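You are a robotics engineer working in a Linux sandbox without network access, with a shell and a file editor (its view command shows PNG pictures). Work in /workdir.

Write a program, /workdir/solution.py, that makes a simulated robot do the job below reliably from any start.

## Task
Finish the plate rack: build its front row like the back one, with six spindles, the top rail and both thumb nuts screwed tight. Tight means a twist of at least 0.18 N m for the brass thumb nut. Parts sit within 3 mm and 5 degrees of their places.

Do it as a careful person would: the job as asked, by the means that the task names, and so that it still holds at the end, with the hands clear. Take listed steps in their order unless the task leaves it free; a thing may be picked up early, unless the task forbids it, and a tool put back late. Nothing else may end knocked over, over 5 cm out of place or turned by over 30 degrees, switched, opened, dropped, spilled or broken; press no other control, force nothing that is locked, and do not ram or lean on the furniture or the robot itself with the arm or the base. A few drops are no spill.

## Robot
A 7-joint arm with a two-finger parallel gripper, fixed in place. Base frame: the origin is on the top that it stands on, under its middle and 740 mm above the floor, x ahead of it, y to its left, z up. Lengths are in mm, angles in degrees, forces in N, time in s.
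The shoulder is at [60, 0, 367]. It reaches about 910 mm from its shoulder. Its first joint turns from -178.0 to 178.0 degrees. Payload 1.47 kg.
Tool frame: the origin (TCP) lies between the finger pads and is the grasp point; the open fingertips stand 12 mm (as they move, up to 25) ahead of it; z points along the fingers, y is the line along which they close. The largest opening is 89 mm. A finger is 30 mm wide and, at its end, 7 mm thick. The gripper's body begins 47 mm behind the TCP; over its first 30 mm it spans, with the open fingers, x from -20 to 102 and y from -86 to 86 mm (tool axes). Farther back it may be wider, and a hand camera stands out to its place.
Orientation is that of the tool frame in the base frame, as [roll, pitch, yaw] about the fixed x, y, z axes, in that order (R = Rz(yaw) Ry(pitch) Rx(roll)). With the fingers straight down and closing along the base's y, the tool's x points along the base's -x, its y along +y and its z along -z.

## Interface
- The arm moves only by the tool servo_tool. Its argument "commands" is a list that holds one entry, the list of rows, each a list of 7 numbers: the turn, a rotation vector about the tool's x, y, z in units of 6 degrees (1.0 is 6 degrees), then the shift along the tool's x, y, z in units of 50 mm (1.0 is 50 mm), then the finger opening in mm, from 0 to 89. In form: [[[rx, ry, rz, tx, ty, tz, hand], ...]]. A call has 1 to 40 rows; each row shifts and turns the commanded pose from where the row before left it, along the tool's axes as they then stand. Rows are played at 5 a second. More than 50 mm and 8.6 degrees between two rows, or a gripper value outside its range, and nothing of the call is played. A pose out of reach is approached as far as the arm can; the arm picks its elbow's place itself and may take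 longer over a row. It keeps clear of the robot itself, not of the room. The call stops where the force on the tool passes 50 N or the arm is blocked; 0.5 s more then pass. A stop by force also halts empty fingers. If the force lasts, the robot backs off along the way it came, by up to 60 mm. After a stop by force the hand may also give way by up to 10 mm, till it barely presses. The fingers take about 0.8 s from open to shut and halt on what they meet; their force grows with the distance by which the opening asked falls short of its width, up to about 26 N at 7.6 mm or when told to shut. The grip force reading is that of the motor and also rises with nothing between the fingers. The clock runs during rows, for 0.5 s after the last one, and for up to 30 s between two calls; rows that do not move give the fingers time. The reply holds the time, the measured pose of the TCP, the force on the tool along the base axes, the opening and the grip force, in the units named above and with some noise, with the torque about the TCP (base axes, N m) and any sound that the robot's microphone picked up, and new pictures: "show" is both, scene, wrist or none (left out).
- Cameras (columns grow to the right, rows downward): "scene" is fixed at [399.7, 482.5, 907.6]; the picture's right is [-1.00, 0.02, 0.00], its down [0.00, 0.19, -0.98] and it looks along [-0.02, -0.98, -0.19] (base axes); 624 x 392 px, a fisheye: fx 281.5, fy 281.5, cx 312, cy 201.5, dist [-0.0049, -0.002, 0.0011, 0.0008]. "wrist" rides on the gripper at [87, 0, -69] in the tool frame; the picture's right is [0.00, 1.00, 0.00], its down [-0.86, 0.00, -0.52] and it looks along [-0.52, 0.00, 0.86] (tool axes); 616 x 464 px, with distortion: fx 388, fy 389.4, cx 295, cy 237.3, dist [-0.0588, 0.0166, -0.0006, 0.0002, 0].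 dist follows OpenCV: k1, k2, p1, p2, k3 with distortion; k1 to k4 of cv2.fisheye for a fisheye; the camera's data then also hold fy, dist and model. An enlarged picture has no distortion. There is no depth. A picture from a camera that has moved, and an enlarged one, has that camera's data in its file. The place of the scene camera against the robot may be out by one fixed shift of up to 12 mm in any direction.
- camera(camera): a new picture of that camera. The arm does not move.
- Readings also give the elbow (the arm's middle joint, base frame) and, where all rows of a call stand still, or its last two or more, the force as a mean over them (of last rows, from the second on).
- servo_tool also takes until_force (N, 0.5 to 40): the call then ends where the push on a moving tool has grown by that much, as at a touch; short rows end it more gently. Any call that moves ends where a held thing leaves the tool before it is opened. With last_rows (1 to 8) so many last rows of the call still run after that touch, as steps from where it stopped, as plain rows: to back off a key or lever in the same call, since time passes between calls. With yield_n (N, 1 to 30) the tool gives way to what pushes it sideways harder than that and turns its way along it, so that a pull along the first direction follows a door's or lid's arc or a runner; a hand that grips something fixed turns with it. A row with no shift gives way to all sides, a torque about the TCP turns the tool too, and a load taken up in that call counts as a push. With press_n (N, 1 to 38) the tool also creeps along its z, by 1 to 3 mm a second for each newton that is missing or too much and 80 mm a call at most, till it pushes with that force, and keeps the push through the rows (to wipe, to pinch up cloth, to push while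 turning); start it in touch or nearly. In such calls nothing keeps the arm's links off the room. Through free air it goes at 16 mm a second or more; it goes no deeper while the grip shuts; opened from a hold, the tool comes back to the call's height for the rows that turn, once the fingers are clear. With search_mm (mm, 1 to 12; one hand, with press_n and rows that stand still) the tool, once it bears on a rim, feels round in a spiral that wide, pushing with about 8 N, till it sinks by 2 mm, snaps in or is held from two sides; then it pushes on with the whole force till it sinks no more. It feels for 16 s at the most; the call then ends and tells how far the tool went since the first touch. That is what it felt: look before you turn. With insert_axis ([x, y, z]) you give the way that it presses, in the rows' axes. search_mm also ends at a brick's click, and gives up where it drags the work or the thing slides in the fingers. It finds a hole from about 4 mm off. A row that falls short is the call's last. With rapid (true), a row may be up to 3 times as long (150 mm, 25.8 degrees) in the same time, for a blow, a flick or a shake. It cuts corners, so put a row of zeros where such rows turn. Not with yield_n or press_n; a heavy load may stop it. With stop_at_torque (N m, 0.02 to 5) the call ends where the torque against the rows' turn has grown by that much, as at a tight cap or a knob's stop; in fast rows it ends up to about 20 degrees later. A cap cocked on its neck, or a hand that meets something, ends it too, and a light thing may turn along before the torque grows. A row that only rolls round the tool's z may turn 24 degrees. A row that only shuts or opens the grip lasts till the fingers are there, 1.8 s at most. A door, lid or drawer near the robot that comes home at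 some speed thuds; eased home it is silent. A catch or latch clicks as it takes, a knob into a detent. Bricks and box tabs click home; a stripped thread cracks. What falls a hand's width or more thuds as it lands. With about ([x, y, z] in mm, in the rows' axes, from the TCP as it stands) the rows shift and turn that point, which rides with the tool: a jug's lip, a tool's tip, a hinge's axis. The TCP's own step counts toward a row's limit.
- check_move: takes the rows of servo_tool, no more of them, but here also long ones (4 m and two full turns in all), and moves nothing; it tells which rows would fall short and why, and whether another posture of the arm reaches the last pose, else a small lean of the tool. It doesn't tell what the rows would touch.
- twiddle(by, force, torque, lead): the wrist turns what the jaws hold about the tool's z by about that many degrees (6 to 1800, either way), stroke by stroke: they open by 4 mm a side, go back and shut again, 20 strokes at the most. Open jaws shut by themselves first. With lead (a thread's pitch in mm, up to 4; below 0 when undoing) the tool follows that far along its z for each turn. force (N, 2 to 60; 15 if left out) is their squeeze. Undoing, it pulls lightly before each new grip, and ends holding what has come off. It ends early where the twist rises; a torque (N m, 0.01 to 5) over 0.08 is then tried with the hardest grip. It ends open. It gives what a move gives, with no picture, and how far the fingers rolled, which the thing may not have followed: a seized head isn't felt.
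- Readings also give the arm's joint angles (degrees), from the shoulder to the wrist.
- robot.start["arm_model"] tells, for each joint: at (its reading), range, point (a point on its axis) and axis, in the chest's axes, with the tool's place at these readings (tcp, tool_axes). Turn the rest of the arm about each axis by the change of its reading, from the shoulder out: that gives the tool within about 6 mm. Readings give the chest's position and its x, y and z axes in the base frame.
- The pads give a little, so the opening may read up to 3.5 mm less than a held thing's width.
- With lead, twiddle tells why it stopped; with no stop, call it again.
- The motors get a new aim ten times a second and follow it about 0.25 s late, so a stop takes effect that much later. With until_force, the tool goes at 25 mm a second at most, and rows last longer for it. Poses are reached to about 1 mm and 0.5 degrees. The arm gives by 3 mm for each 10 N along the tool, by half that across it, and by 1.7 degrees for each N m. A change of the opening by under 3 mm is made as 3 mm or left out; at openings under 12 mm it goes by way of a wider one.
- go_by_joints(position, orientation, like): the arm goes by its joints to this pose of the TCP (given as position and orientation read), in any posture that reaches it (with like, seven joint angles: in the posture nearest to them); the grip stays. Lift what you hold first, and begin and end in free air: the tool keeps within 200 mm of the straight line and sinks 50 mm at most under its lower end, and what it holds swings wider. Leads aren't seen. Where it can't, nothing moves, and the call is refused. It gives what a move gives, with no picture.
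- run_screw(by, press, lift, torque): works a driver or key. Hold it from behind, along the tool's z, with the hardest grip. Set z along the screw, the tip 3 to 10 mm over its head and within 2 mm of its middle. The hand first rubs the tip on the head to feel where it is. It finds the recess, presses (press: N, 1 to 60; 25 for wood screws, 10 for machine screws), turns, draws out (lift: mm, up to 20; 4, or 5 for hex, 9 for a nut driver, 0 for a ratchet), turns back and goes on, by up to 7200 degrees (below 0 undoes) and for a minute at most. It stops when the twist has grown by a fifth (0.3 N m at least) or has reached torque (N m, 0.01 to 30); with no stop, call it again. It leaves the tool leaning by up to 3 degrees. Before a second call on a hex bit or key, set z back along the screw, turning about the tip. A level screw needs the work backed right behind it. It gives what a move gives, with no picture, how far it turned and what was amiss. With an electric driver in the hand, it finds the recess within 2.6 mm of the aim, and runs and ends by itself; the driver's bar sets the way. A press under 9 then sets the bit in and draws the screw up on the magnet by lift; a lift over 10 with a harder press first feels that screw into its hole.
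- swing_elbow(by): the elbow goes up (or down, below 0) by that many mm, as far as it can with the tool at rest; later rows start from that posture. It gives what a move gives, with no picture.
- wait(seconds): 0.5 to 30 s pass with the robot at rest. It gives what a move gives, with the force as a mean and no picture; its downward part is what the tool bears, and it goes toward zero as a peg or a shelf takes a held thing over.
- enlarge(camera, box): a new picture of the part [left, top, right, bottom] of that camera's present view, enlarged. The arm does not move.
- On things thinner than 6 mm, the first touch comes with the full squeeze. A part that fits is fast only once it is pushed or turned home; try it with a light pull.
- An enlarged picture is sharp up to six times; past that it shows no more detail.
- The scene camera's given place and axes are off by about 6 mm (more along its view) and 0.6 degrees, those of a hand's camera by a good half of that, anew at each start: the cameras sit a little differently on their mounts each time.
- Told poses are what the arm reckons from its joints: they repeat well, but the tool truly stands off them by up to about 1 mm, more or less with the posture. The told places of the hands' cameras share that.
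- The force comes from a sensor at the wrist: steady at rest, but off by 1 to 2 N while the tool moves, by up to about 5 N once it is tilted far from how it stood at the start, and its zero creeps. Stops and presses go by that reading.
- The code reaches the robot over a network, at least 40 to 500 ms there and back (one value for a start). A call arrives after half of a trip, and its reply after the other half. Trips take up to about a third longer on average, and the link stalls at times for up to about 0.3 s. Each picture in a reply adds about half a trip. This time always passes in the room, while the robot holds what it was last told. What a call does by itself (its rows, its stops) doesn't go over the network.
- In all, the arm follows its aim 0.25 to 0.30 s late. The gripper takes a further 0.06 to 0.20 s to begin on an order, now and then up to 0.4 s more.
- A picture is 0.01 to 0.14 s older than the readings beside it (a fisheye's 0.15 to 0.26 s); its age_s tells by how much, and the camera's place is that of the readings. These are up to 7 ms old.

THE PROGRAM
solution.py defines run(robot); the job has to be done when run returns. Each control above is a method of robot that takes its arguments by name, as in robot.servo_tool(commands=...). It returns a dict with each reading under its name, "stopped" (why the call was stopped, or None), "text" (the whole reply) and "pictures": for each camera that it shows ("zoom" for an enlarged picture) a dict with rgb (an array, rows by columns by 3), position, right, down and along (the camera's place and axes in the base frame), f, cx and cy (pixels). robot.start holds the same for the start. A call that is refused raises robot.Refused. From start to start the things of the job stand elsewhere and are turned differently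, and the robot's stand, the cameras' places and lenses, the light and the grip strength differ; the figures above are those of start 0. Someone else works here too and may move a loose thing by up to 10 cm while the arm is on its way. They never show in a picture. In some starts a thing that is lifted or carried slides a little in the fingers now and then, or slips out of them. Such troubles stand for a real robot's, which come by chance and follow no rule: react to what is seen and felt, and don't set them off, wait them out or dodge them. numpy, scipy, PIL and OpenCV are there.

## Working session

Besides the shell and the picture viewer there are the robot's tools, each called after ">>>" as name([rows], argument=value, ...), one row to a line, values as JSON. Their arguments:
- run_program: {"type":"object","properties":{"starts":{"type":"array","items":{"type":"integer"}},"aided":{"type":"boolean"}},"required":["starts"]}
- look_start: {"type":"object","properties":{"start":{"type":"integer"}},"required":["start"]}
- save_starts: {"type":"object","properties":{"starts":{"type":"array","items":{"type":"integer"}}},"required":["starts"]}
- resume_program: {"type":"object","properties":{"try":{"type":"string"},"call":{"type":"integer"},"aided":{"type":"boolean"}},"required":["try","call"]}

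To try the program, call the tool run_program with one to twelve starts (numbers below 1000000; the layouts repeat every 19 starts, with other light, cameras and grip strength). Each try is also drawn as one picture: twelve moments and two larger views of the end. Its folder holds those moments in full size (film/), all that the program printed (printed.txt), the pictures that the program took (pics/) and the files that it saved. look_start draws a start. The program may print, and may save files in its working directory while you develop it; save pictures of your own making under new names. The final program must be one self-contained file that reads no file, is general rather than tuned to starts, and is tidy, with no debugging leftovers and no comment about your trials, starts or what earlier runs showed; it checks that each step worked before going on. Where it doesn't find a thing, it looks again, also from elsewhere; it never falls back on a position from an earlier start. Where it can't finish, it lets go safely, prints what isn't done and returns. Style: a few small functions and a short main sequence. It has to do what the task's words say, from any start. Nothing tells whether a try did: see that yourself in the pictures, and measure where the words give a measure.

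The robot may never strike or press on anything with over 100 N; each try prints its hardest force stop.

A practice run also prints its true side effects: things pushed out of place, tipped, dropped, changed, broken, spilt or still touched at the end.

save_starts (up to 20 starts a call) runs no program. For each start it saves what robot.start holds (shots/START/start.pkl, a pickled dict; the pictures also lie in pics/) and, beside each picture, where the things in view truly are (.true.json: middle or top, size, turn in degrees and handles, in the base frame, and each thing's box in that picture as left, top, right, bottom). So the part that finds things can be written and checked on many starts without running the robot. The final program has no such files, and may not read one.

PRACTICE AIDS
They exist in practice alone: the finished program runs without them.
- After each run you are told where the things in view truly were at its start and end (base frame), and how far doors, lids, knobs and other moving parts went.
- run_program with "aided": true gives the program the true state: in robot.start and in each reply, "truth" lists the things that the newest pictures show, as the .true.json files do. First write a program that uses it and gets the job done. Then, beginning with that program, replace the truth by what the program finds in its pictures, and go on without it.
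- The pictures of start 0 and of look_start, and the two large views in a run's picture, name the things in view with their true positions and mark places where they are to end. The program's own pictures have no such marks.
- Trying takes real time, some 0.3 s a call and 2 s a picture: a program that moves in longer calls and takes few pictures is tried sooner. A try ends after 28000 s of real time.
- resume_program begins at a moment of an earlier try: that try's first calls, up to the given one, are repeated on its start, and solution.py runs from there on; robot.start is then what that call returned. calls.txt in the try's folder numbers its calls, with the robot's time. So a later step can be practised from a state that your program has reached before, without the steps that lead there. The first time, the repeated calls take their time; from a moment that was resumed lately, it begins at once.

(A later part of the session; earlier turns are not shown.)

```bash
cd /workdir && cat src/c_parts.py src/d_arm.py
```

```text
# ---------------------------------------------------------------- the kinds of part
# Each has its frame in the middle of its underside. masks(|x|, |y|) are the part and its
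# surroundings seen from above, hue is what sets it off, grips are poses of the tool on it,
# sink is how far it goes down into its place, and pushes are the forces tried there.
# A fallen one is tried in each of its tumbles, and is pinched at one of its waists with one of its rolls.

IN_HAND = (1.5, 1, 1.5, 0.4, 1, 0.2)


def slides(xs, zs, turns):
    """The ways in which a part may have moved between the pads, in the tool's frame."""
    return np.reshape(np.array([pose((x, 0, z)) for x in xs for z in zs])[:, None]
                      @ [pose(turn=(0, turn, 0)) for turn in turns], (-1, 4, 4))


def pinch(x, low, lean, roll=0):
    """A tool pose on a part, with the lowest corner of the fingertips at the height low."""
    corner = 15 * abs(np.sin(np.radians(lean))) + 26 * abs(np.sin(np.radians(roll)))
    return (pose((x, 0, 9), (roll, 0, 0)) @ pointing_down(UP * (low + corner - 9), 0, lean)
            @ pose((0, 0, -FINGERTIP)))


class Holder:
    size, hue, contrast, turns = (36.3, 36.3, HOLDER_TOP), (0.5, 0, 0.5), 0.4, (0,)

    @staticmethod
    def masks(x, y):
        return (np.maximum(x, y) < 15) & (np.hypot(x, y) > 9), abs(np.maximum(x, y) - 24) < 4

    @staticmethod
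    def outline(eye):
        return rectangle(*Holder.size, [7, 7])


class Spindle:
    name, size, opening, hover = "spindle", (12.0, 12.0, SPINDLE_LENGTH), 30.0, 66.0
    sink = BASE_TOP - HOLE_FLOOR
    grips = [pointing_down(UP * SPINDLE_LENGTH, 0, lean) @ pose((max(lean, 0) / 4 - 4, 0, 16))
             for lean in (0, 12, -12, 24, -24)]
    symmetry, stand_off = range(0, 360, 15), (0, 14, 32)
    put_turns = [side + turn for side in (-90, 90) for turn in (-30, 30, -45, 45)]
    count, pushes = 6, (5, 12)
    waists, rolls = [UP * z for z in (160, 140, 115, 86)], (0,)
    tumbles = slides((0, -5, 5), (0, -7, 7), (0, -3, 3))

    @staticmethod
    def socket(eye):
        return circle(6.2, UP * (Spindle.sink - 0.5), 32)

    @staticmethod
    def end(eye, z=SPINDLE_LENGTH):
        """The edges of a chamfered end that can be seen from eye."""
        outward = 1 if z else -1
        facing = (eye[2] - z) * outward / (np.hypot(*eye[:2]) + 1)
        arc = 2 * np.degrees(np.arccos(np.clip(-0.64 * facing, -1, 1)))
        face = circle(4.4, (0, 0, z), 20, heading(eye), 360 if facing > 0.15 else arc)
        shoulder = circle(6.0, (0, 0, z - 2.5 * outward), 16, heading(eye), max(arc, 160))
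        return joined(face, shoulder) if arc > 60 else shoulder

    @staticmethod
    def outline(eye):
        return joined(flanks(eye, 6.0, 4, SPINDLE_LENGTH - 4, 20), Spindle.end(eye), Spindle.end(eye, 0))

    @staticmethod
    def above_base(eye):
        return joined(flanks(eye, 6.0, Spindle.sink + 4, SPINDLE_LENGTH - 4, 20), Spindle.end(eye))


class Rail:
    name, size, opening, hover = "top rail", (330.0, 28.0, RAIL_HEIGHT), 35.0, 80.0
    count, pushes, sink = 1, (5, 12, 20), STUD_TIP - RAIL_TOP + RAIL_HEIGHT
    hue, contrast, turns = (1, -2, 1), 0.08, range(-90, 90, 3)
    grips = [pinch(x, low, lean, side * roll) for x in (0, -42, 42) for lean in (0, 12, -12, 24, -24, 36)
             for low, roll in ((-7, 0), (2, 0), (-3, 5), (3, 8.5), (-7, 16), (1.5, 16))
             for side in ((1, -1) if roll else (1,))]
    symmetry = put_turns = (0, 180)
    stand_off = (0, 0, 53)
    waists, rolls = [(x, 0, 13) for x in range(-150, 151, 50)], (0, -12, 12)
    tumbles = [pose(UP * z, (roll, pitch, 0)) for z in (0, -9) for roll in (0, -25, 25) for pitch in (0, -4, 4)]
    slides = slides(range(-20, 21, 2), range(-2, 21, 2), range(-20, 21, 1))

    @staticmethod
    def masks(x, y):
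        return (x < 163) & (y < 12), (x < 180) & (y < 25) & ((x > 167) | (y > 17))

    @staticmethod
    def outline(eye):
        edges = [rectangle(*Rail.size, [34, 6])]
        for top in grid(ROW, 0, RAIL_HEIGHT)[0]:
            slope = elevation(eye - top)
            edges += [circle(8.4, top, 12)] * int(slope > 20)
            edges += [circle(6.4, top - 2 * UP, 12, heading(top - eye), 360 if slope > 55 else 170)] * int(slope > 30)
        return joined(*edges)


class Nut:
    name, size, opening, hover, sink = "thumb nut", (25.0, 25.0, NUT_HEIGHT), 42.0, 60.0, NUT_LEAD_IN
    hue, contrast, turns = (0, 1, -1), 0.33, (0,)
    grips = [pinch(0, 2, lean) for lean in (0, 12, -12, 24, -24, 33)]
    symmetry = put_turns = range(0, 360, 15)
    stand_off = (-13, 0, 29)
    count, pushes = 2, (5, 12)
    waists, rolls = [UP * 10.5], (0, -10, 10, -20, 20)
    tumbles = [upright((0, 0, 0), yaw) @ pose(turn=(0, tilt, 0))
               for tilt, step in ((0, 360), (38, 45), (90, 30), (140, 45), (180, 360)) for yaw in range(0, 360, step)]
    slides = slides(np.arange(-12, 13, 1.5), np.arange(-3, 14, 1.5), range(-30, 31, 6))

    @staticmethod
    def masks(x, y):
        return abs(np.hypot(x, y) - 8) < 4, abs(np.hypot(x, y) - 18) < 4

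    @staticmethod
    def socket(eye):
        return joined(circle(2.1, UP * NUT_LEAD_IN, 16), flanks(eye, 2.9, -4, NUT_LEAD_IN - 1.5, 8))

    @staticmethod
    def outline(eye):
        slope = elevation(eye - UP * 10)
        face, far, near = (NUT_HEIGHT, 15.2, 5.2) if slope > 0 else (0, 5.8, 15.8)
        edges = [(circle(12.5, UP * far, 16, heading(-eye), 180), True),
                 (circle(12.4, UP * (near if np.hypot(*eye[:2]) > 12 else far), 10, heading(eye), 120), True),
                 (circle(3.3, UP * face, 16), abs(slope) > 18),
                 (circle(7.5, UP * 0, 10, heading(eye), 150), slope < 18),
                 (flanks(eye, 12.5, 7, 14, 4), abs(slope) < 18)]
        return joined(*(edge for edge, seen in edges if seen))


# ---------------------------------------------------------------- finding parts that lie level

MAP = grid(*[np.arange(-270, 271, 1.5)] * 2)


def top_view(views, frame, hue):
    """A map of a hue on a level plane; the median of the views hides what stands higher."""
    pixels = [view.project(apply(frame, MAP)) for view in views]
    maps = np.ma.array([read(view.tint @ np.float32(hue), p) for view, p in zip(views, pixels)],
                       mask=[~view.contains(p) for view, p in zip(views, pixels)])
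    merged = np.ma.median(maps, 0)
    return np.float32(merged.filled(np.ma.median(merged)))


def spots(views, frame, kind):
    """Rough poses, and their contrasts, of things of a kind's hue and size on the plane of a frame."""
    layer, scores = top_view(views, raised(frame, kind.size[2]), kind.hue), []
    for turn in kind.turns:
        inside, around = kind.masks(*np.moveaxis(abs(apply(upright((0, 0, 0), -turn), MAP)), -1, 0)[:2])
        window = ndimage.find_objects(np.uint8(around))[0]
        scores.append(stand_out(layer, inside[window], around[window]))
    return [(frame @ upright(MAP[i, j], kind.turns[k]), scores[k][i, j])
            for k, i, j in peaks(np.array(scores), (99, 15, 15), kind.contrast)[:12]]


def find_level(views, frame, kind):
    """The poses of the things of a kind that stand on the plane of a frame, clearest first."""
    fits = [(*fit_outline(views, kind.outline, T, (3, 3, 0.02, 0.02, 0.02, 3), 3), contrast)
            for T, contrast in spots(views, frame, kind)]
    log('level', kind.__name__, [(round(float(s), 2), round(float(c), 2)) for _, s, c in fits[:5]])
    return [T for T, support, contrast in sorted(fits, key=lambda fit: -fit[1] * fit[2]) if support > 0.5]


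def find_standing(views, goal):
    """The pose of the spindle that stands in a hole, however it leans there, or None."""
    leans = np.array([pose(turn=turn) for turn in grid(*[np.arange(-3, 3.1, 0.5)] * 2).reshape(-1, 3)])
    spindle, share = refit(views, Spindle.above_base, goal, goal @ leans, (0.3, 0.3, 0.02, 1.5, 1.5, 0.01))
    log('standing', round(share, 2), apply(spindle, UP * 172) - apply(goal, UP * 172), truth_off(Spindle, spindle))
    return spindle if share > 0.28 and elevation(spindle[:3, 2]) > 87 else None


# ---------------------------------------------------------------- finding a spindle in the fingers

def swung(spindle, angles, axis=(0, 1, 0)):
    """Poses of a spindle that has swung about its top."""
    top = pose(UP * SPINDLE_LENGTH)
    return spindle @ top @ [pose(turn=turn) for turn in np.outer(angles, axis)] @ inverse(top)


def end_support(view, poses, z):
    """For each pose: how well it shows a spindle's end at z, with plain maple leading up to it."""
    eye = apply(inverse(poses[len(poses) // 2]), view.eye)
    side = 6 * unit(eye * (1, 1, 0)) + UP * abs(z - np.arange(4.0, 60 if z else 20))[:, None]
    colours, face = (view.sample(view.tint, in_world(poses, points)) for points in (side, UP[None] * z))
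    warmth = np.clip(np.min(colours[:, :16, 0] - colours[:, :16, 2], 1) / 0.15, 0, 1)
    plain = 1 / (1 + (np.max(abs(np.diff(colours[..., 0])), 1) / 0.25) ** 2)
    step = np.linalg.norm(face[:, 0] - colours[:, 0], axis=-1)
    return edge_support(view, poses, Spindle.end(eye, z), 0.45) * warmth * plain * (step / (step + 0.1) if z else 1)


def top_pattern(view, spindle):
    """The edges round a held spindle's top, to tell by whether it has moved since another picture."""
    top, patch = apply(spindle, UP * SPINDLE_LENGTH), grid(np.arange(-4, 4, 0.25), np.arange(-9, 5, 0.25))
    light = read(view.light, view.project(top) + view.scale(top) * patch[..., :2])
    slope = ndimage.gaussian_filter(light, (1.5, 2), order=(1, 0), mode="nearest").ravel()
    return np.sqrt(abs(slope - np.median(slope)))


def top_support(view, spindle, moves):
    return np.max([end_support(view, spindle @ moves @ inverse(spindle) @ T, SPINDLE_LENGTH)
                   for T in swung(spindle, (0, -10, 10, -20, 20))], 0)


def follow_top(view, spindle):
    """The spindle, slid along itself to where the picture shows its top."""
    moves = slides(range(-6, 7, 2), -np.arange(-4, 46, 0.4), [0])
    rows = view.project(in_world(spindle @ moves, UP[None] * SPINDLE_LENGTH))[:, 0, 1]
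    top, aside = apply(spindle, UP * SPINDLE_LENGTH), abs(moves[:, 0, 3])
    unmoved = abs(rows - view.project(top)[1]) < 1.5 * view.scale(top)
    best = np.argmax(top_support(view, spindle, moves) * (1 - aside / 30) * np.where(unmoved, 1.3, 1))
    return spindle if unmoved[best] else spindle @ moves[np.argmin(abs(rows - rows[best]) + 99 * aside)]


def follow_tip(views, spindle):
    """The spindle, swung to where the last picture shows its sides and its tip, and how well that fits."""
    view, sideways, angles = views[-1], np.arange(-15, 15.1, 0.2), np.arange(-35, 35, 0.15)
    eye, poses = apply(inverse(spindle), view.eye), swung(spindle, sideways, (1, 0, 0))
    support = edge_support(view, poses, flanks(eye, 6, 50, 140, 12), 0.8) * np.where(abs(sideways) < 0.5, 1.3, 1)
    poses = swung(poses[np.argmax(support)], angles)
    before, beyond = (edge_support(view, poses, flanks(eye, 6, *span, 6), 0.8) for span in ((3, 30), (-30, -6)))
    support = end_support(view, poses, 0) * (before - beyond / 2)
    fits = [(*fit_outline(views, Spindle.outline, poses[k], IN_HAND, 1.2), support[k] - abs(angles[k]) / 250)
            for k, in peaks(support, 15, 0)[:4]]
    return max(fits, key=lambda fit: fit[1] + fit[2], default=(spindle, 0.0))[:2]


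# ---------------------------------------------------------------- finding parts that have fallen

def strips(view):
    """Pairs of straight edges side by side: the plane midway between, and where a spindle would show so."""
    grey = cv2.normalize(view.light, None, 0, 255, cv2.NORM_MINMAX, cv2.CV_8U)
    ends = cv2.createLineSegmentDetector().detect(grey)[0]
    ends = np.reshape([] if ends is None else ends, (-1, 2, 2))
    ends = ends[(np.linalg.norm(ends[:, 1] - ends[:, 0], axis=1) > 22) & view.contains(ends).any(1)]
    rays = unit(view.rays(ends)).reshape(-1, 2, 3)
    normals, lengths = unit(np.cross(rays[:, 0], rays[:, 1])), np.linalg.norm(rays[:, 0] - rays[:, 1], axis=1)
    short, long = np.nonzero(lengths[:, None] < lengths)
    middles = unit(rays.sum(1))
    widths, level = dot(middles[short], normals[long]), dot(normals[short], normals[long])
    good = ((abs(abs(widths[:, 0]) - 0.04) < 0.02) & (abs(level[:, 0]) > 0.99)
            & (np.linalg.norm(middles[short] - middles[long], axis=1) < lengths[long] / 2 + 0.03))
    places = view.eye + 12 / abs(widths + 1e-9) * (middles[short] - widths / 2 * normals[long])
    return unit(normals[long] + level * normals[short])[good], places[good]


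def rods(views):
    """A point and the direction of each rod that is as thick as a spindle in two views."""
    found = []
    for (a, (normals, places)), (b, (others, there)) in combinations([(v, strips(v)) for v in views], 2):
        stretch = dot(others, b.eye - a.eye) / (others @ (places - a.eye).T)
        points, ways = a.eye + stretch[..., None] * (places - a.eye), np.cross(others[:, None], normals)
        good = ((abs(stretch - 1) < 0.2) & (np.linalg.norm(ways, axis=-1) > 0.15)
                & (np.linalg.norm(np.cross(points - there[:, None], unit(ways)), axis=-1) < 80)
                & (np.linalg.norm(points - there[:, None], axis=-1) < 150))
        found += zip(points[good], unit(ways[good]))
    return found


def spot_spindles(views, boxes):
    """The middles of what may be spindles, lying in any way outside the known boxes, and their scores."""
    guesses, window = [], np.r_[-np.ones(9), np.ones(86), -np.ones(9)] / 86
    for point, way in rods(views):
        if is_inside(point, 3, boxes):
            continue
        poses = along(point, way * np.sign(way[2] + 1e-9)) @ slides([0], range(-190, 191, 2), [0])
        edges = [flanks(apply(inverse(poses[0]), view.eye), 6, 0, 1, 1) for view in views]
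        sides = [np.min([edge_support(view, poses, (points[[k]], ways[[k]]), 1.2) for k in (0, 1)], 0)
                 for view, (points, ways) in zip(views, edges)]
        score = np.convolve(np.sort(sides, 0)[-3:].mean(0), window, "valid")
        guesses.append((poses[np.argmax(score) + 9], score.max()))
    found = []
    for guess, score in sorted(guesses, key=lambda guess: -guess[1])[:20]:
        spindle, share = fit_outline(views, Spindle.outline, guess, (3, 3, 5, 2, 2, 0.01), 2.5)
        found += [(middle_of(Spindle, spindle), share * score)] if share * score > 0.15 else []
    return found


def spot_fallen(views, frame, kind, boxes):
    """The middles of what may be parts of a kind round a frame on the mat, likeliest first."""
    if kind is Spindle:
        found = spot_spindles(views, boxes)
    else:
        found = [(raised(T, kind.size[2]), contrast) for z in (-5, 2, 9, 17, 25, 33, 186, 196)
                 for T, contrast in spots(views, raised(frame, z - kind.size[2]), kind)]
    return [T for T, _ in sorted(found, key=lambda spot: -spot[1])]


def middle_of(kind, part):
    return part @ pose(UP * kind.size[2] / 2)


def fit_fallen(views, kind, middle, boxes):
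    """The pose in which a part fits the views best near a guess at its middle, and how well it does."""
    def settle(middle, turns):
        part, freedom = middle @ pose(-UP * kind.size[2] / 2), (4, 4, 4, turns, turns, 3 * (kind is Rail) + 0.01)
        for reach in (4.0, 1.5):
            part, share = fit_outline(views, kind.outline, part, freedom, reach)
        shown = np.mean([view.contains(view.project(apply(part, kind.outline(UP * 400)[0]))) for view in views])
        return part, share * shown ** 0.3

    for view in views:
        view.cover(boxes, middle[2, 3] + 15)
    for _ in range(2):
        part, score = max((settle(middle @ T, 12 if kind is Nut else 3) for T in kind.tumbles), key=lambda fit: fit[1])
        middle = middle_of(kind, part)
    flat = upright(middle[:3, 3], heading(middle[:3, 0])) @ pose(turn=(180 * (middle[2, 2] < 0), 0, 0))
    level = settle(flat, 0.01)
    log('fallen', kind.name, round(score, 2), round(level[1], 2), 'tilt', round(90 - elevation(part[:3, 2]), 1), truth_off(kind, part))
    return level if level[1] > score - 0.05 and abs(part[2, 2]) > 0.98 else (part, score)
# ---------------------------------------------------------------- the arm

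def yaw_of(tool):
    return heading(tool[:3, 1]) + 90


def twist_of(tool, near=0.0):
    """Roughly the angle of the arm's last joint at a pose."""
    return near + wrapped(bearing(tool[:3, 3]) - yaw_of(tool) - near)


def route(a, b, step, twist=0.0):
    """Poses from a to b that swing round the robot and keep its last joint within range."""
    start, end = (np.array([radius(T[:3, 3]), bearing(T[:3, 3]), T[2, 3], 0.0]) for T in (a, b))
    end[3] = end[1] - start[1] - twist_of(b) + twist_of(a, twist)
    tilt = turn_of(inverse(upright((0, 0, 0), end[3]) @ a) @ b)
    length = np.linalg.norm((end - start) * (1, np.radians(max(start[0], end[0])), 1, 0))
    count = int(max(length / step, (abs(end[3]) + np.linalg.norm(tilt)) / 8)) + 1
    level = pose(-a[:3, 3]) @ a
    return [upright(polar(*place[:3]), place[3]) @ level @ pose(turn=tilt * share)
            for share in np.arange(1, count + 1) / count for place in [start + share * (end - start)]]


def camera_pose(picture):
    T = pose(picture["position"])
    T[:3, :3] = Rotation.from_matrix(np.column_stack([picture[k] for k in ("right", "down", "along")])).as_matrix()
    return T


class Arm:
    """The robot's controls in terms of poses; aim is the pose that its motors are told to hold.

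    Of a part in the fingers, load is the kind, held the pose in the tool's frame and origin where
    it came from; pattern is what a spindle's top last looked like, and slid whether it has moved."""

    def __init__(self, robot):
        self.robot, self.reading = robot, robot.start
        self.aim, self.opening = self.tool, 89.0
        self.mount = inverse(self.tool) @ camera_pose(robot.start["pictures"]["wrist"])
        self.correction = np.eye(4)
        self.load = self.held = self.origin = self.pattern = self.slid = None

    @property
    def tool(self):
        T = pose(self.reading["position"])
        T[:3, :3] = Rotation.from_euler("xyz", self.reading["orientation"], degrees=True).as_matrix()
        return T

    @property
    def part(self):
        return self.tool @ self.held

    def bringing(self, part):
        """The tool pose that brings the held part to a pose."""
        return part @ inverse(self.held)

    def rows(self, poses):
        steps = [inverse(a) @ b for a, b in zip([self.aim, *poses], poses)]
        return [[float(x) for x in (*turn_of(s) / 6, *s[:3, 3] / 50, self.opening)] for s in steps]

    def path(self, goals, step):
        poses = route(self.aim, goals[0], step, self.reading["joint angles"][6])
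        return poses + [T for a, b in zip(goals, goals[1:]) for T in route(a, b, step)]

    def can_reach(self, goals):
        poses = self.path(goals, 8)
        sparse = poses[:-12][::-(len(poses) // 28 + 1)][::-1] + poses[-12:]
        return "would fall short" not in self.robot.check_move(commands=[self.rows(sparse)])

    def play(self, poses, **options):
        """Runs through the poses; returns why the robot stopped early, or None."""
        for first in range(0, len(poses), 40):
            batch = poses[first:first + 40]
            self.reading = self.robot.servo_tool(commands=[self.rows(batch)], **options)
            stopped = self.reading["stopped"] or next((k for k in self.reading if "out of reach" in k), None)
            self.aim = self.tool if stopped else batch[-1]
            if "left the tool" in (stopped or "") or (self.opening == 0 and self.reading["opening"] < 5):
                self.load = None
                raise Trouble("the fingers are empty")
            if stopped:
                return stopped
        return None

    def move(self, *goals, step=40):
        """A move through free air, which ends at rest."""
        stopped = self.play(self.path(goals, step) + [goals[-1]] * 2)
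        if stopped:
            raise Trouble(f"the arm was stopped: {stopped}")
        error = inverse(self.aim) @ self.tool
        if np.linalg.norm(error[:3, 3]) > 1.8 or np.linalg.norm(turn_of(error)) > 0.8:
            self.aim = self.tool

    def place(self, goal, point=(0, 0, 0)):
        """A short move that is corrected until a point of the tool stands right over its goal."""
        self.move(goal, step=15)
        for _ in range(4):
            error = apply(goal, point) - apply(self.tool, point)
            if np.hypot(*error[:2]) < 0.4:
                break
            self.move(pose(error) @ self.aim)

    def lift(self, z):
        """Takes the held part straight to a height."""
        self.move(raised(self.aim, z - (self.aim @ self.held)[2, 3]), step=12)

    def feel_down(self, depth, force, step):
        """Goes straight down until it meets something; tells whether it did."""
        return bool(self.play(self.path([raised(self.aim, -depth)], step), until_force=force))

    def grip(self, opening):
        self.opening = opening
        self.play([self.aim] * 2)

    def release(self):
        self.load = None
        self.grip(min(self.reading["opening"] + 14, 89))

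    def screw(self, angle, torque):
        """Turns what lies between the fingers; tells whether it reached the torque, and how far they rolled."""
        self.reading = self.robot.twiddle(by=angle, lead=THREAD_PITCH, torque=torque)
        self.aim, self.opening = self.tool, self.reading["opening"]
        return "rose to the torque" in (self.reading["stopped"] or ""), float(self.reading["fingers rolled"])

    def level_elbow(self):
        if abs(self.reading["joint angles"][2]) > 20:
            self.reading = self.robot.swing_elbow(by=300)

    def view(self, picture, opening=np.inf):
        told = camera_pose(picture)
        told[:3, 3] = (self.tool @ self.mount)[:3, 3]
        return View(picture, told, self.correction, opening)

    def look(self):
        return self.view(self.robot.camera(camera="wrist")["pictures"]["wrist"], self.reading["opening"])

    def zoom(self, point, size):
        """An enlarged picture, size mm wide, of a point that is in view."""
        lens = View(self.robot.start["pictures"]["wrist"], self.tool @ self.mount, self.correction)
        half = np.array([0.5, 0.375]) * np.clip(size * lens.scale(point), 104, 500)
        middle = np.clip(lens.project(point), half, lens.light.shape[::-1] - half)
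        box = [int(x) for x in (*middle - half, *middle + half)]
        return self.view(self.robot.enlarge(camera="wrist", box=box)["pictures"]["zoom"])
```

```bash
cd /workdir && cat src/e_plan.py src/f_steps.py
```

```text
# ---------------------------------------------------------------- what is in the way

def box(frame, size):
    """The middle and the half size of a box that stands on a frame."""
    return frame @ pose(UP * size[2] / 2), np.array(size) / 2


class Kit:
    """What is known of the kit. Fitted parts are in the rack's frame, all else in the base frame.

    loose parts are ready to be taken, fallen ones are not, and suspect is where one may have gone.
    blocked are the grasps that the hand did not get down to."""

    def __init__(self, rack):
        self.rack, self.board, self.suspect = rack, rack, rack
        self.holders, self.loose, self.fallen, self.blocked = [], [], [], []
        self.retries, self.wound = 0, 0.0
        self.fitted = [(Spindle, pose((x, BACK, HOLE_FLOOR))) for x in ROW]
        self.fitted += [(Rail, pose((0, BACK, RAIL_TOP - RAIL_HEIGHT)))]
        self.fitted += [(Nut, pose((x, BACK, RAIL_TOP))) for x in (-POST, POST)]

    def parts(self, kind):
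        return [T for k, T in self.loose if k is kind]

    def known(self, kind):
        return self.parts(kind) + [self.rack @ T for k, T in self.fitted if k is kind]

    def lacks(self, kind):
        return len(self.known(kind)) < 2 * kind.count

    def forget(self, part):
        self.loose = [(kind, T) for kind, T in self.loose if T is not part]

    def boxes(self):
        rack = [((0, 0, 0), (340, 170, BASE_TOP))]
        rack += [((x, y, 0), size) for x in (-POST, POST) for y in (FRONT, BACK)
                 for size in ((22, 22, RAIL_TOP - RAIL_HEIGHT), (6, 6, STUD_TIP))]
        board = [((0, 0, TABLE - 99), (3000, 3000, 99)), ((0, -35, TABLE), (600, 320, -TABLE))]
        board += [((x, -35, 0), (8, 320, 12)) for x in (-297, 297)]
        board += [((x, -155, 0), (10, 48, RAIL_REST)) for x in (-84, 84)]
        return ([box(self.rack @ pose(place), size) for place, size in rack]
                + [box(self.board @ pose(place), size) for place, size in board]
                + [box(self.rack @ T, kind.size) for kind, T in self.fitted]
                + [box(T, kind.size) for kind, T in self.loose + self.fallen + [(Holder, T) for T in self.holders]])


def hand_balls(opening):
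    """The hand as balls: x, y, z, radius, and the room that each should have."""
    profile = ((12.5, 3.5, 21.7, 3.5), (12.5, 3.5, 14, 3.5), (7, 11, 10.5, 3), (9.5, 6.5, 2, 6.5),
               (9.5, 6.5, -10, 6.5), (9, 9, -22, 7), (6, 17, -35, 10))
    fingers = [(share * x, side * (opening / 2 + y), z, r, 3)
               for x, y, z, r in profile for side in (-1, 1) for share in (-1, -0.3, 0.3, 1)]
    body = ([(0, side * (opening / 2 + y), z, 14) for side in (-1, 1) for y in (12, 37) for z in (-50, -68, -85)]
            + [(0, y, z, 32) for y in (-22, 22) for z in (-77, -100, -130)]
            + [(x, 0, z, 21) for x in (50, 87) for z in (-78, -92)]
            + [(-42, 0, z, 18) for z in (-95, -120)] + [(0, 0, z, 48) for z in (-170, -210, -247)])
    return np.array(fingers + [(*ball, 20) for ball in body])


def crowding(centres, radii, room, boxes):
    """A cost for each set of balls: 0 with room to spare, 10 where one touches a box."""
    worst = 0.0
    for middle, half in boxes:
        outside = np.maximum(abs((centres - middle[:3, 3]) @ middle[:3, :3]) - half, 0)
        gaps = np.sqrt(dot(outside, outside))[..., 0] - radii
        worst = np.maximum(worst, np.max(1 - gaps / room, -1))
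    return 10 * worst ** 4


def is_inside(point, margin, boxes):
    return bool(crowding(point[None], 0, margin, boxes) > 0)


# ---------------------------------------------------------------- choosing poses

def posture(tools):
    """The wrist, the elbow and the last three joint angles at tool poses, with the elbow up."""
    fingers = tools[..., :3, 2]
    hub = tools[..., :3, 3] - HAND_LENGTH * fingers
    forearm = ahead = unit((tools[..., :3, 3] - SHOULDER) * (1, 1, 0))
    for _ in range(4):
        wrist = hub - WRIST_OFFSET * unit(forearm - fingers * dot(forearm, fingers))
        reach = wrist - SHOULDER
        out, span = unit(reach * (1, 1, 0)) * np.sign(dot(reach, ahead)), np.sqrt(dot(reach, reach))
        corner = np.arccos(np.clip((FOREARM ** 2 + span ** 2 - UPPER_ARM ** 2) / (2 * FOREARM * span), -1, 1))
        slope = np.arctan2(reach[..., 2:], dot(reach, out)) - corner
        direct, forearm = (out * np.cos(a) + UP * np.sin(a) for a in (slope, slope - np.radians(FOREARM_KINK)))
    hinge = unit(np.cross(forearm, fingers))
    angles = (angle_about(forearm, np.cross(UP, out), hinge), angle_about(hinge, forearm, fingers),
              angle_about(fingers, hinge, -tools[..., :3, 1]))
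    return wrist, wrist - FOREARM * direct, angles


def stretch(tools):
    """The wrist's distance from the shoulder, and how much of that is towards the TCP."""
    reach = posture(tools)[0] - SHOULDER
    return np.linalg.norm(reach, axis=-1), dot(reach, unit((tools[..., :3, 3] - SHOULDER) * (1, 1, 0)))[..., 0]


def within_reach(tool):
    """The pose, shifted towards the robot or away from it as far as the arm's reach asks."""
    for _ in range(5):
        span, ahead = stretch(tool)
        shift = max(np.clip(span, 200, 630) - span, 40 - ahead)
        tool = pose(shift * unit((tool[:3, 3] - SHOULDER) * (1, 1, 0))) @ tool
    return tool


def strain(tools):
    """A cost that grows near the limits of the arm."""
    (span, ahead), (roll, bend, twist) = stretch(tools), posture(tools)[2]
    limits = [(span - 605) / 25, (230 - span) / 45, (50 - ahead) / 25, (35 - bend) / 18, (bend - 145) / 18,
              (abs(roll) - 110) / 30, (abs(twist) - 110) / 30]
    return np.sum(np.maximum(limits, 0) ** 4, 0) + 0.2 * (twist / 100) ** 2


def awkwardness(tools, kit, opening):
    """The strain, and a cost for an arm that comes near the kit or low down beside the board."""
    wrist, elbow, _ = posture(tools)
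    balls = np.vstack([hand_balls(opening), [(0, 0, 0, 50, 20)] * 8])
    centres = in_world(tools, balls[:, :3])
    centres[..., -8:, :] = np.linspace(wrist, elbow, 8, axis=-2)
    local = apply(inverse(kit.board), centres)
    beyond = np.linalg.norm(np.maximum(abs(local[..., :2] - (0, -35)) - (300, 160), 0), axis=-1) + balls[:, 3] / 2
    exposed = np.max(np.minimum(beyond, 200 - local[..., 2] + balls[:, 3]), -1)
    plinth = crowding(centres, balls[:, 3], 25, [box(pose(PLINTH[0]), PLINTH[1])]) / 2
    repeats = sum(np.max(abs(centres - apply(T, balls[:, :3]))[..., :-8, :], (-1, -2)) < 30 for T in kit.blocked)
    return (strain(tools) + crowding(centres, *balls[:, 3:].T, kit.boxes()) + plinth + 12 * repeats
            + (np.maximum(exposed, 0) / 90) ** 4)


def viewpoint(arm, target, away, twist=0.0, slant=0.0):
    """An easy tool pose from which the camera looks down at a point, about slant off the vertical."""
    options = []
    for extra in range(-32, 33, 8):
        tool = pointing_down((0, 0, 0), bearing(target) - twist, CAMERA_TILT + slant + extra)
        camera = tool @ arm.mount
        wanted = pose(target - away * camera[:3, 2] - camera[:3, 3]) @ tool
        tool = within_reach(wanted)
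        options.append((strain(tool) + (extra / 24) ** 2 + (distance(tool, wanted) / 60) ** 2, tool))
    return min(options, key=lambda option: option[0])[1]


def turned(T, turns):
    return np.array([T @ upright((0, 0, 0), turn) for turn in turns])


def grasps_on(kind, part):
    return turned(part, kind.symmetry)[:, None] @ kind.grips


def overhead(kit, tool):
    """A pose behind the tool, high enough to pass over the kit."""
    return within_reach(backed(tool, min(tool[2, 3] - kit.rack[2, 3] - CLEAR, 0) / tool[2, 2]))


def column(kit, tool, extra=0.0):
    """Poses straight above a tool pose, up to where the hand, and what hangs below it, clears the kit."""
    top = kit.rack[2, 3] + CLEAR + 60 * (1 + tool[2, 2]) + extra
    return [within_reach(raised(tool, height)) for height in np.linspace(0, max(top - tool[2, 3], 0), 5)[1:]]


def hand_crowding(arm, kit, goals):
    """The crowding of the hand at each step of the way through these poses."""
    balls = hand_balls(arm.opening)
    return crowding(in_world(np.array(arm.path(goals, 10)), balls[:, :3]), *balls[:, 3:].T, kit.boxes())


def passable(arm, kit, goals, margin=0):
    """Whether the hand clears the kit on its way through these poses, and the robot's body by a margin."""
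    inwards = unit((PLINTH[0] - goals[-1][:3, 3]) * (1, 1, 0))
    return (hand_crowding(arm, kit, goals).max() < 9
            and all(arm.can_reach([pose(shift * inwards) @ T for T in goals]) for shift in {0, margin}))


def way_up(arm, kit):
    """Poses that take the hand clear of the kit: straight up, or else back along itself."""
    ways = [column(kit, arm.aim)]
    if arm.aim[2, 2] < -0.5:
        ways += [[T, overhead(kit, T)] for T in (raised(arm.aim, height) for height in (60, 25, 0))]
    return min(ways, key=lambda way: max(hand_crowding(arm, kit, way).sum(), 5) + 20 * (not arm.can_reach(way)))


def choose_grasp(arm, kit, kind, part, goal):
    """The reachable grasp with the most room and a clear sight of the part that suits its goal, or None."""
    arm.grip(kind.opening)
    grips, grasps = np.array(kind.grips), grasps_on(kind, part)
    hovers = raised(grasps, kind.hover)
    later = awkwardness(raised(turned(goal, kind.put_turns)[:, None] @ grips, 20), kit, kind.opening).min(0)
    sight = np.linspace((hovers @ arm.mount)[..., :3, 3], apply(part, UP * kind.size[2]), 16, axis=-2)
    skew = 3 * (1 + grips[:, 2, 2]) + 8 * abs(grips[:, 2, 1]) + (grips[:, 0, 3] / 40) ** 2
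    tips = grips[:, 2, 3] + FINGERTIP * grips[:, 2, 2]
    shallow = (tips - tips.min()) / 12 * (kind is Rail)
    cost = (awkwardness(grasps, kit, kind.opening) + awkwardness(hovers, kit, kind.opening) + later + skew
            + crowding(sight[..., :-2, :], 0, 10, kit.boxes()) / 3 + shallow).ravel()
    best = np.argsort(cost)[:min(120, np.sum(cost < 25))]
    for _, k, margin in sorted((cost[k] - 1.5 * margin, k, margin) for k in best for margin in (4, 0)):
        grasp, hover = grasps.reshape(-1, 4, 4)[k], hovers.reshape(-1, 4, 4)[k]
        if passable(arm, kit, [overhead(kit, hover), hover, grasp], margin):
            log('option', kind.name, np.sum(cost < cost[k]), round(cost[k], 2), 'margin', margin, 'r', radius(grasp[:3, 3]).round(), 'lean', np.degrees(np.arcsin(grasp[2, 0])).round(), 'roll', np.degrees(np.arcsin(grasp[2, 1])).round(), 'at', apply(inverse(part), apply(grasp, UP * FINGERTIP)).round(), 'span', stretch(grasp)[0].round(), np.round(posture(grasp)[2]))
            return grasp
    return None


def stand_off(kit, kind, goal):
    """Where a held part waits while it is measured: above its goal, or aside towards the rack's middle."""
    return goal @ pose(np.multiply(kind.stand_off, (1, np.sign(goal[:3, 1] @ kit.rack[:3, 1]), 1)))


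def choose_put(arm, kit, goal):
    """The held part's goal, turned so that the hand has the most room there."""
    kind, goals = arm.load, turned(goal, arm.load.put_turns)
    tools = arm.bringing(np.array([[T, stand_off(kit, kind, T)] for T in goals]))
    swing = abs(posture(tools[:, 0])[2][2] - arm.reading["joint angles"][6])
    return goals[np.argmin(awkwardness(tools, kit, kind.size[1]).sum(1) + swing / 500)]


def spindle_route(arm, kit, end):
    """Tool poses that carry an upright spindle to a pose: round the posts if the way is free, else over them."""
    start, held = arm.aim, arm.held
    x0, x1 = ((inverse(kit.rack) @ T @ held)[0, 3] for T in (start, end))
    balls = np.array([(*apply(held, UP * z), 6, 8) for z in np.linspace(6, SPINDLE_LENGTH - 6, 14)])

    def passing(x, y):
        return pose((apply(kit.rack, (x, y, 0)) - (end @ held)[:3, 3]) * (1, 1, 0)) @ end

    for lane in (0, FRONT - 48):
        goals = [passing(np.clip(x0, -195, 195), lane), passing(x1, lane), end]
        tools = np.array(arm.path(goals, 8))
        if max(crowding(in_world(tools, balls[:, :3]), 6, 8, kit.boxes()) + awkwardness(tools, kit, 12)) < 6:
            return goals
    rise = [kit.rack[2, 3] + RAIL_TOP + NUT_HEIGHT + 14 - (T @ held)[2, 3] for T in (start, end)]
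    log('HIGH ROUTE')
    return [raised(start, rise[0]), within_reach(raised(end, rise[1])), raised(end, rise[1] / 2), end]


def pinches(kind, part):
    """Ways to pinch a fallen part: its frames, the tool's poses, and how slight each hold is."""
    middle, ways = middle_of(kind, part), []
    for end in (1, -1) if kind is Spindle else (1,):
        base = middle if kind is Rail else along(middle[:3, 3], end * middle[:3, 2])
        frames = turned(base @ pose(-UP * kind.size[2] / 2), kind.symmetry)
        frames = frames[abs(frames[:, 2, 1]) < 0.55]
        for frame, waist, lean, skew in product(frames, kind.waists, range(-60, 61, 15), kind.rolls):
            roll = elevation(frame[:3, 1]) + skew
            tool = pointing_down(apply(frame, waist), heading(frame[:3, 1]) - 90, lean, roll)
            ways += [(frame, tool @ pose((side, 0, depth - FINGERTIP)),
                      (6 / depth) ** 2 + (side / 14) ** 2 + (roll / 25) ** 2 + abs(skew) / 10 + (waist[0] / 70) ** 2)
                     for side in (-10, 0, 10) for depth in (3, 4.5, 6, 8, 11, 15)]
    return [np.array(values) for values in zip(*ways)]


def nut_rests(kit, part):
    """Where a fallen nut may be set down: the place of its knurl, its tilt there, and a cost.

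    It is righted by stages: onto its edge over the hole of a holder, then aslant or upright on the mat.
    One that lies upside down in a tight place may first have to go flat on a holder."""
    tilt_now, tops = 90 - elevation(part[:3, 2]), [raised(T, HOLDER_TOP) for T in kit.holders]
    if tilt_now > 115:
        options = [(raised(T, 12), tilt, (tilt - 90) / 8) for T in tops for tilt in (90, 100, 110)]
        if all(distance(raised(T, NUT_HEIGHT), part) > 20 for T in tops):
            options += [(raised(T, 5.5 + (180 - tilt) / 5), tilt, 14 + (180 - tilt) / 8 + room_at(kit, T, 45))
                        for T in tops for tilt in (180, 165)]
        return options
    mat = [kit.board @ pose((x, -150, 0)) for x in (-250, -200, -140, 140, 200, 250)]
    return [(raised(T, 10.5 + min(tilt / 10, 2.5)), tilt, tilt / 7 + room_at(kit, T, 12))
            for T in mat if all(distance(T, other) > 40 for other in kit.parts(Nut))
            for tilt in (0, 15, 27, 50, 60) if tilt <= max(tilt_now - 20, 15)]


def room_at(kit, place, lean):
    """How awkward it is at best to pinch a nut at a place with the hand leaning that much."""
    tools = turned(raised(place, 20), Nut.symmetry)[:, None] @ [pinch(0, 2, side * lean) for side in (-1, 1)]
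    return awkwardness(tools, kit, Nut.opening).min()


def resting_places(kit, kind, part):
    """Poses in which to set a fallen part down, and a cost for each.

    A spindle goes into a free holder and the rail on its supports."""
    if kind is Spindle:
        options = [(T, np.eye(4), 0.0) for T in kit.holders if all(distance(T, S) > 20 for S in kit.parts(Spindle))]
    elif kind is Rail:
        options = [(kit.board @ pose((0, -155, RAIL_REST + abs(tilt) / 4)), pose(turn=(tilt, 0, 0)), abs(tilt) / 8)
                   for tilt in (0, 15, -15)]
    else:
        options = [(T, pose(turn=(0, side * tilt, 0)) @ pose(-Nut.waists[0]), cost)
                   for T, tilt, cost in nut_rests(kit, part) for side in ((1, -1) if tilt % 180 else (1,))]
    return (np.concatenate([turned(T, kind.symmetry) @ tilted for T, tilted, _ in options]),
            np.repeat([cost for *_, cost in options], len(kind.symmetry)))


def transfer(kit, kind, start, end):
    """Tool poses that take a held part up from one pose, turn it in free air and bring it down over another."""
    if kind is Rail:
        return [raised(start, 30), raised(end, 30)]
    return column(kit, start, 0.8 * kind.size[2]) + column(kit, end, 0.8 * kind.size[2])[::-1]


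def comes_through(kit, kind, held, goals):
    """Whether a part that is held so passes through these tool poses without catching on the kit."""
    tools = np.array([T for a, b in zip(goals, goals[1:]) for T in route(a, b, 6)])
    core = np.outer(np.linspace(-0.5, 0.5, 40), np.subtract(kind.size, min(kind.size)))
    return crowding(in_world(middle_of(kind, tools @ held), core), 4, 1, kit.boxes()).max() < 9


def choose_regrasp(arm, kit, kind, part):
    """For a fallen part: its frame, a grasp on it, and a more upright pose in which that grasp can leave it."""
    (frames, grasps, slight), (rests, rest_costs) = pinches(kind, part), resting_places(kit, kind, part)
    costs = slight + awkwardness(grasps, kit, arm.opening)
    easy, options = np.flatnonzero(costs < 14), []
    for k in easy:
        puts = rests @ inverse(between_pads(inverse(grasps[k]) @ frames[k], kind))
        able = np.flatnonzero((puts[:, 2, 2] < 0.05) & (strain(puts) < 10))
        stride = len(able) * len(easy) // 50000 + 1
        able = able[k % stride::stride]
        efforts = costs[k] + awkwardness(puts[able], kit, arm.opening)
        options += sorted([(effort + rest_costs[j], k, j) for effort, j in zip(efforts, able) if effort < 19])[:3]
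    log('regrasp options', np.sum(costs < 14), len(options))
    for total, k, j in sorted(options)[:200]:
        rest = rests[j]
        put = rest @ inverse(between_pads(inverse(grasps[k]) @ frames[k], kind))
        way = [grasps[k], *transfer(kit, kind, grasps[k], put)]
        down = [*column(kit, grasps[k])[::-1], grasps[k]]
        if (comes_through(kit, kind, inverse(put) @ rest, way)
                and passable(arm, kit, [*down, *way[1:], put]) and passable(arm, kit, down, 2)):
            log('regrasp', round(total, 1), round(costs[k], 1), round(slight[k], 1), 'leans', [round(float(np.degrees(np.arctan2(T[2, 0], -T[2, 2])))) for T in (grasps[k], put)], 'tip at', apply(inverse(frames[k]), apply(grasps[k], UP * FINGERTIP)), 'rest', apply(inverse(kit.rack), rest[:3, 3]), round(90 - elevation(rest[:3, 2])), np.round(posture(put)[2]))
            return frames[k], grasps[k], rest
    raise Trouble(f"the fallen {kind.name} is out of reach")


# ---------------------------------------------------------------- looking round

def look_from(arm, tool):
    arm.move(tool)
    arm.level_elbow()
    return arm.look()


def survey(arm, centre, away=380):
    """Three views of the surroundings of a point."""
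    around = upright(centre, bearing(centre))
    return [look_from(arm, viewpoint(arm, apply(around, (x, y, 0)), away)) for x, y in ((-70, 0), (40, -85), (40, 85))]


def scan_for_rack(arm):
    arm.move(within_reach(raised(arm.aim, max(0, 500 - arm.aim[2, 3]))))
    start = np.clip(bearing(arm.aim[:3, 3]), -40, 40)
    for angle in start + np.array([0, -45, 45, -90, 90, 120, -120, 20, -20]):
        target = polar(480, angle, 60)
        for _ in range(3):
            rack, score = spot_rack(look_from(arm, viewpoint(arm, target, 560)))
            if score >= 10:
                return rack
            if score < 5 or not 200 < radius(rack[:3, 3]) < 800:
                break
            target = np.append(rack[:2, 3], 60)
    raise Trouble("the rack was not found")


def locate_rack(arm):
    """Finds the rack, and calibrates the camera on it from five sides and from over both its ends.

    The marks are first told apart in each view by itself, and then by all views together."""
    for away in (340, 400, 290):
        rack = scan_for_rack(arm)
        views = [look_from(arm, viewpoint(arm, apply(rack, (0, -15, 100)), away, *side))
                 for side in ((-100, 0), (-90, -20), (0, 0), (90, -20), (100, 0))]
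        sightings = [sighting(view, seen) for view in views for seen, score in [spot_rack(view)] if score >= 5]
        if sum(len(marks) >= 6 for _, marks, _ in sightings) < 3:
            continue
        correction, rack, _ = calibrate(sightings, arm.correction, rack, 30)
        views += survey(arm, apply(rack, (-170, -20, 60))) + survey(arm, apply(rack, (170, -20, 60)))
        for view in views:
            view.pose = view.told @ correction
        sightings = [sighting(view, rack) for view in views]
        correction, rack, misfit = calibrate(sightings, arm.correction, rack, 30)
        log('calib', [len(s[1]) for s in sightings], round(misfit, 2), correction[:3, 3], turn_of(correction))
        if misfit < 0.6 and sum(len(marks) >= 6 for _, marks, _ in sightings) >= 4:
            arm.correction = correction
            return Kit(rack)
    raise Trouble("the rack was not seen clearly")


def recheck_rack(arm, kit):
    """Measures the rack's place again, in case it has been shifted."""
    arm.opening = 89
    for twist in (0, -60, 60):
        view = look_from(arm, viewpoint(arm, apply(kit.rack, (0, 20, RAIL_TOP)), 300, twist))
        seen, score = spot_rack(view)
        for rack in [kit.rack] + ([seen] if score >= 5 else []):
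            if rack[:3, 0] @ kit.rack[:3, 0] < 0:
                rack = rack @ upright((0, 2 * BACK, 0), 180)
            marks = sighting(view, raised(rack, kit.rack[2, 3] - rack[2, 3]))
            log('recheck marks', len(marks[1]))
            if len(marks[1]) >= 5:
                _, rack, misfit = calibrate([marks], arm.correction, kit.rack, 0.001)
                log('recheck', len(marks[1]), round(misfit, 2), (inverse(kit.rack) @ rack)[:3, 3], turn_of(inverse(kit.rack) @ rack))
                if misfit < 0.8:
                    kit.rack = rack
                    return view
    raise Trouble("the rack was not found again")


def is_empty(views, mouth, size):
    """Whether any of the views shows a dark hole of radius size at a point."""
    return any(find_disc(view, mouth, size, -1, 3) is not None for view in views)


def take_stock(arm, kit):
    """Finds the holders, the spindles in them, the rail and the nuts."""
    holders, loose, all_views = [], [], []
    for side in (-1, 1):
        middle = kit.rack @ pose((side * 220, -40, 0))
        views = survey(arm, apply(middle, UP * 60))
        found = [T for T in find_level(views, middle, Holder)
                 if np.all(abs((inverse(middle) @ T)[:2, 3]) < (65, 150))][:3]
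        holders += found
        loose += [(Spindle, T.copy()) for T in found if not is_empty(views, apply(T, UP * HOLDER_TOP), 7)]
        loose += [(Nut, T) for T in find_level(views, middle, Nut)[:1]]
        all_views += views
    loose += [(Rail, T) for T in find_level(all_views, kit.rack @ pose((0, -100, RAIL_REST)), Rail)[:1]]
    log('stock', len(holders), [(k.name[:3], *apply(inverse(kit.rack), T[:3, 3]).round().tolist()) for k, T in loose])
    if len(holders) < 6:
        raise Trouble("the spindles' holders were not found")
    left, right = np.reshape([T[:3, 3] for T in holders], (2, 3, 3)).mean(1)
    kit.board = upright((*(left + right)[:2] / 2, kit.rack[2, 3]), heading(right - left)) @ pose((0, 5, 0))
    kit.holders, kit.loose = holders, loose
```

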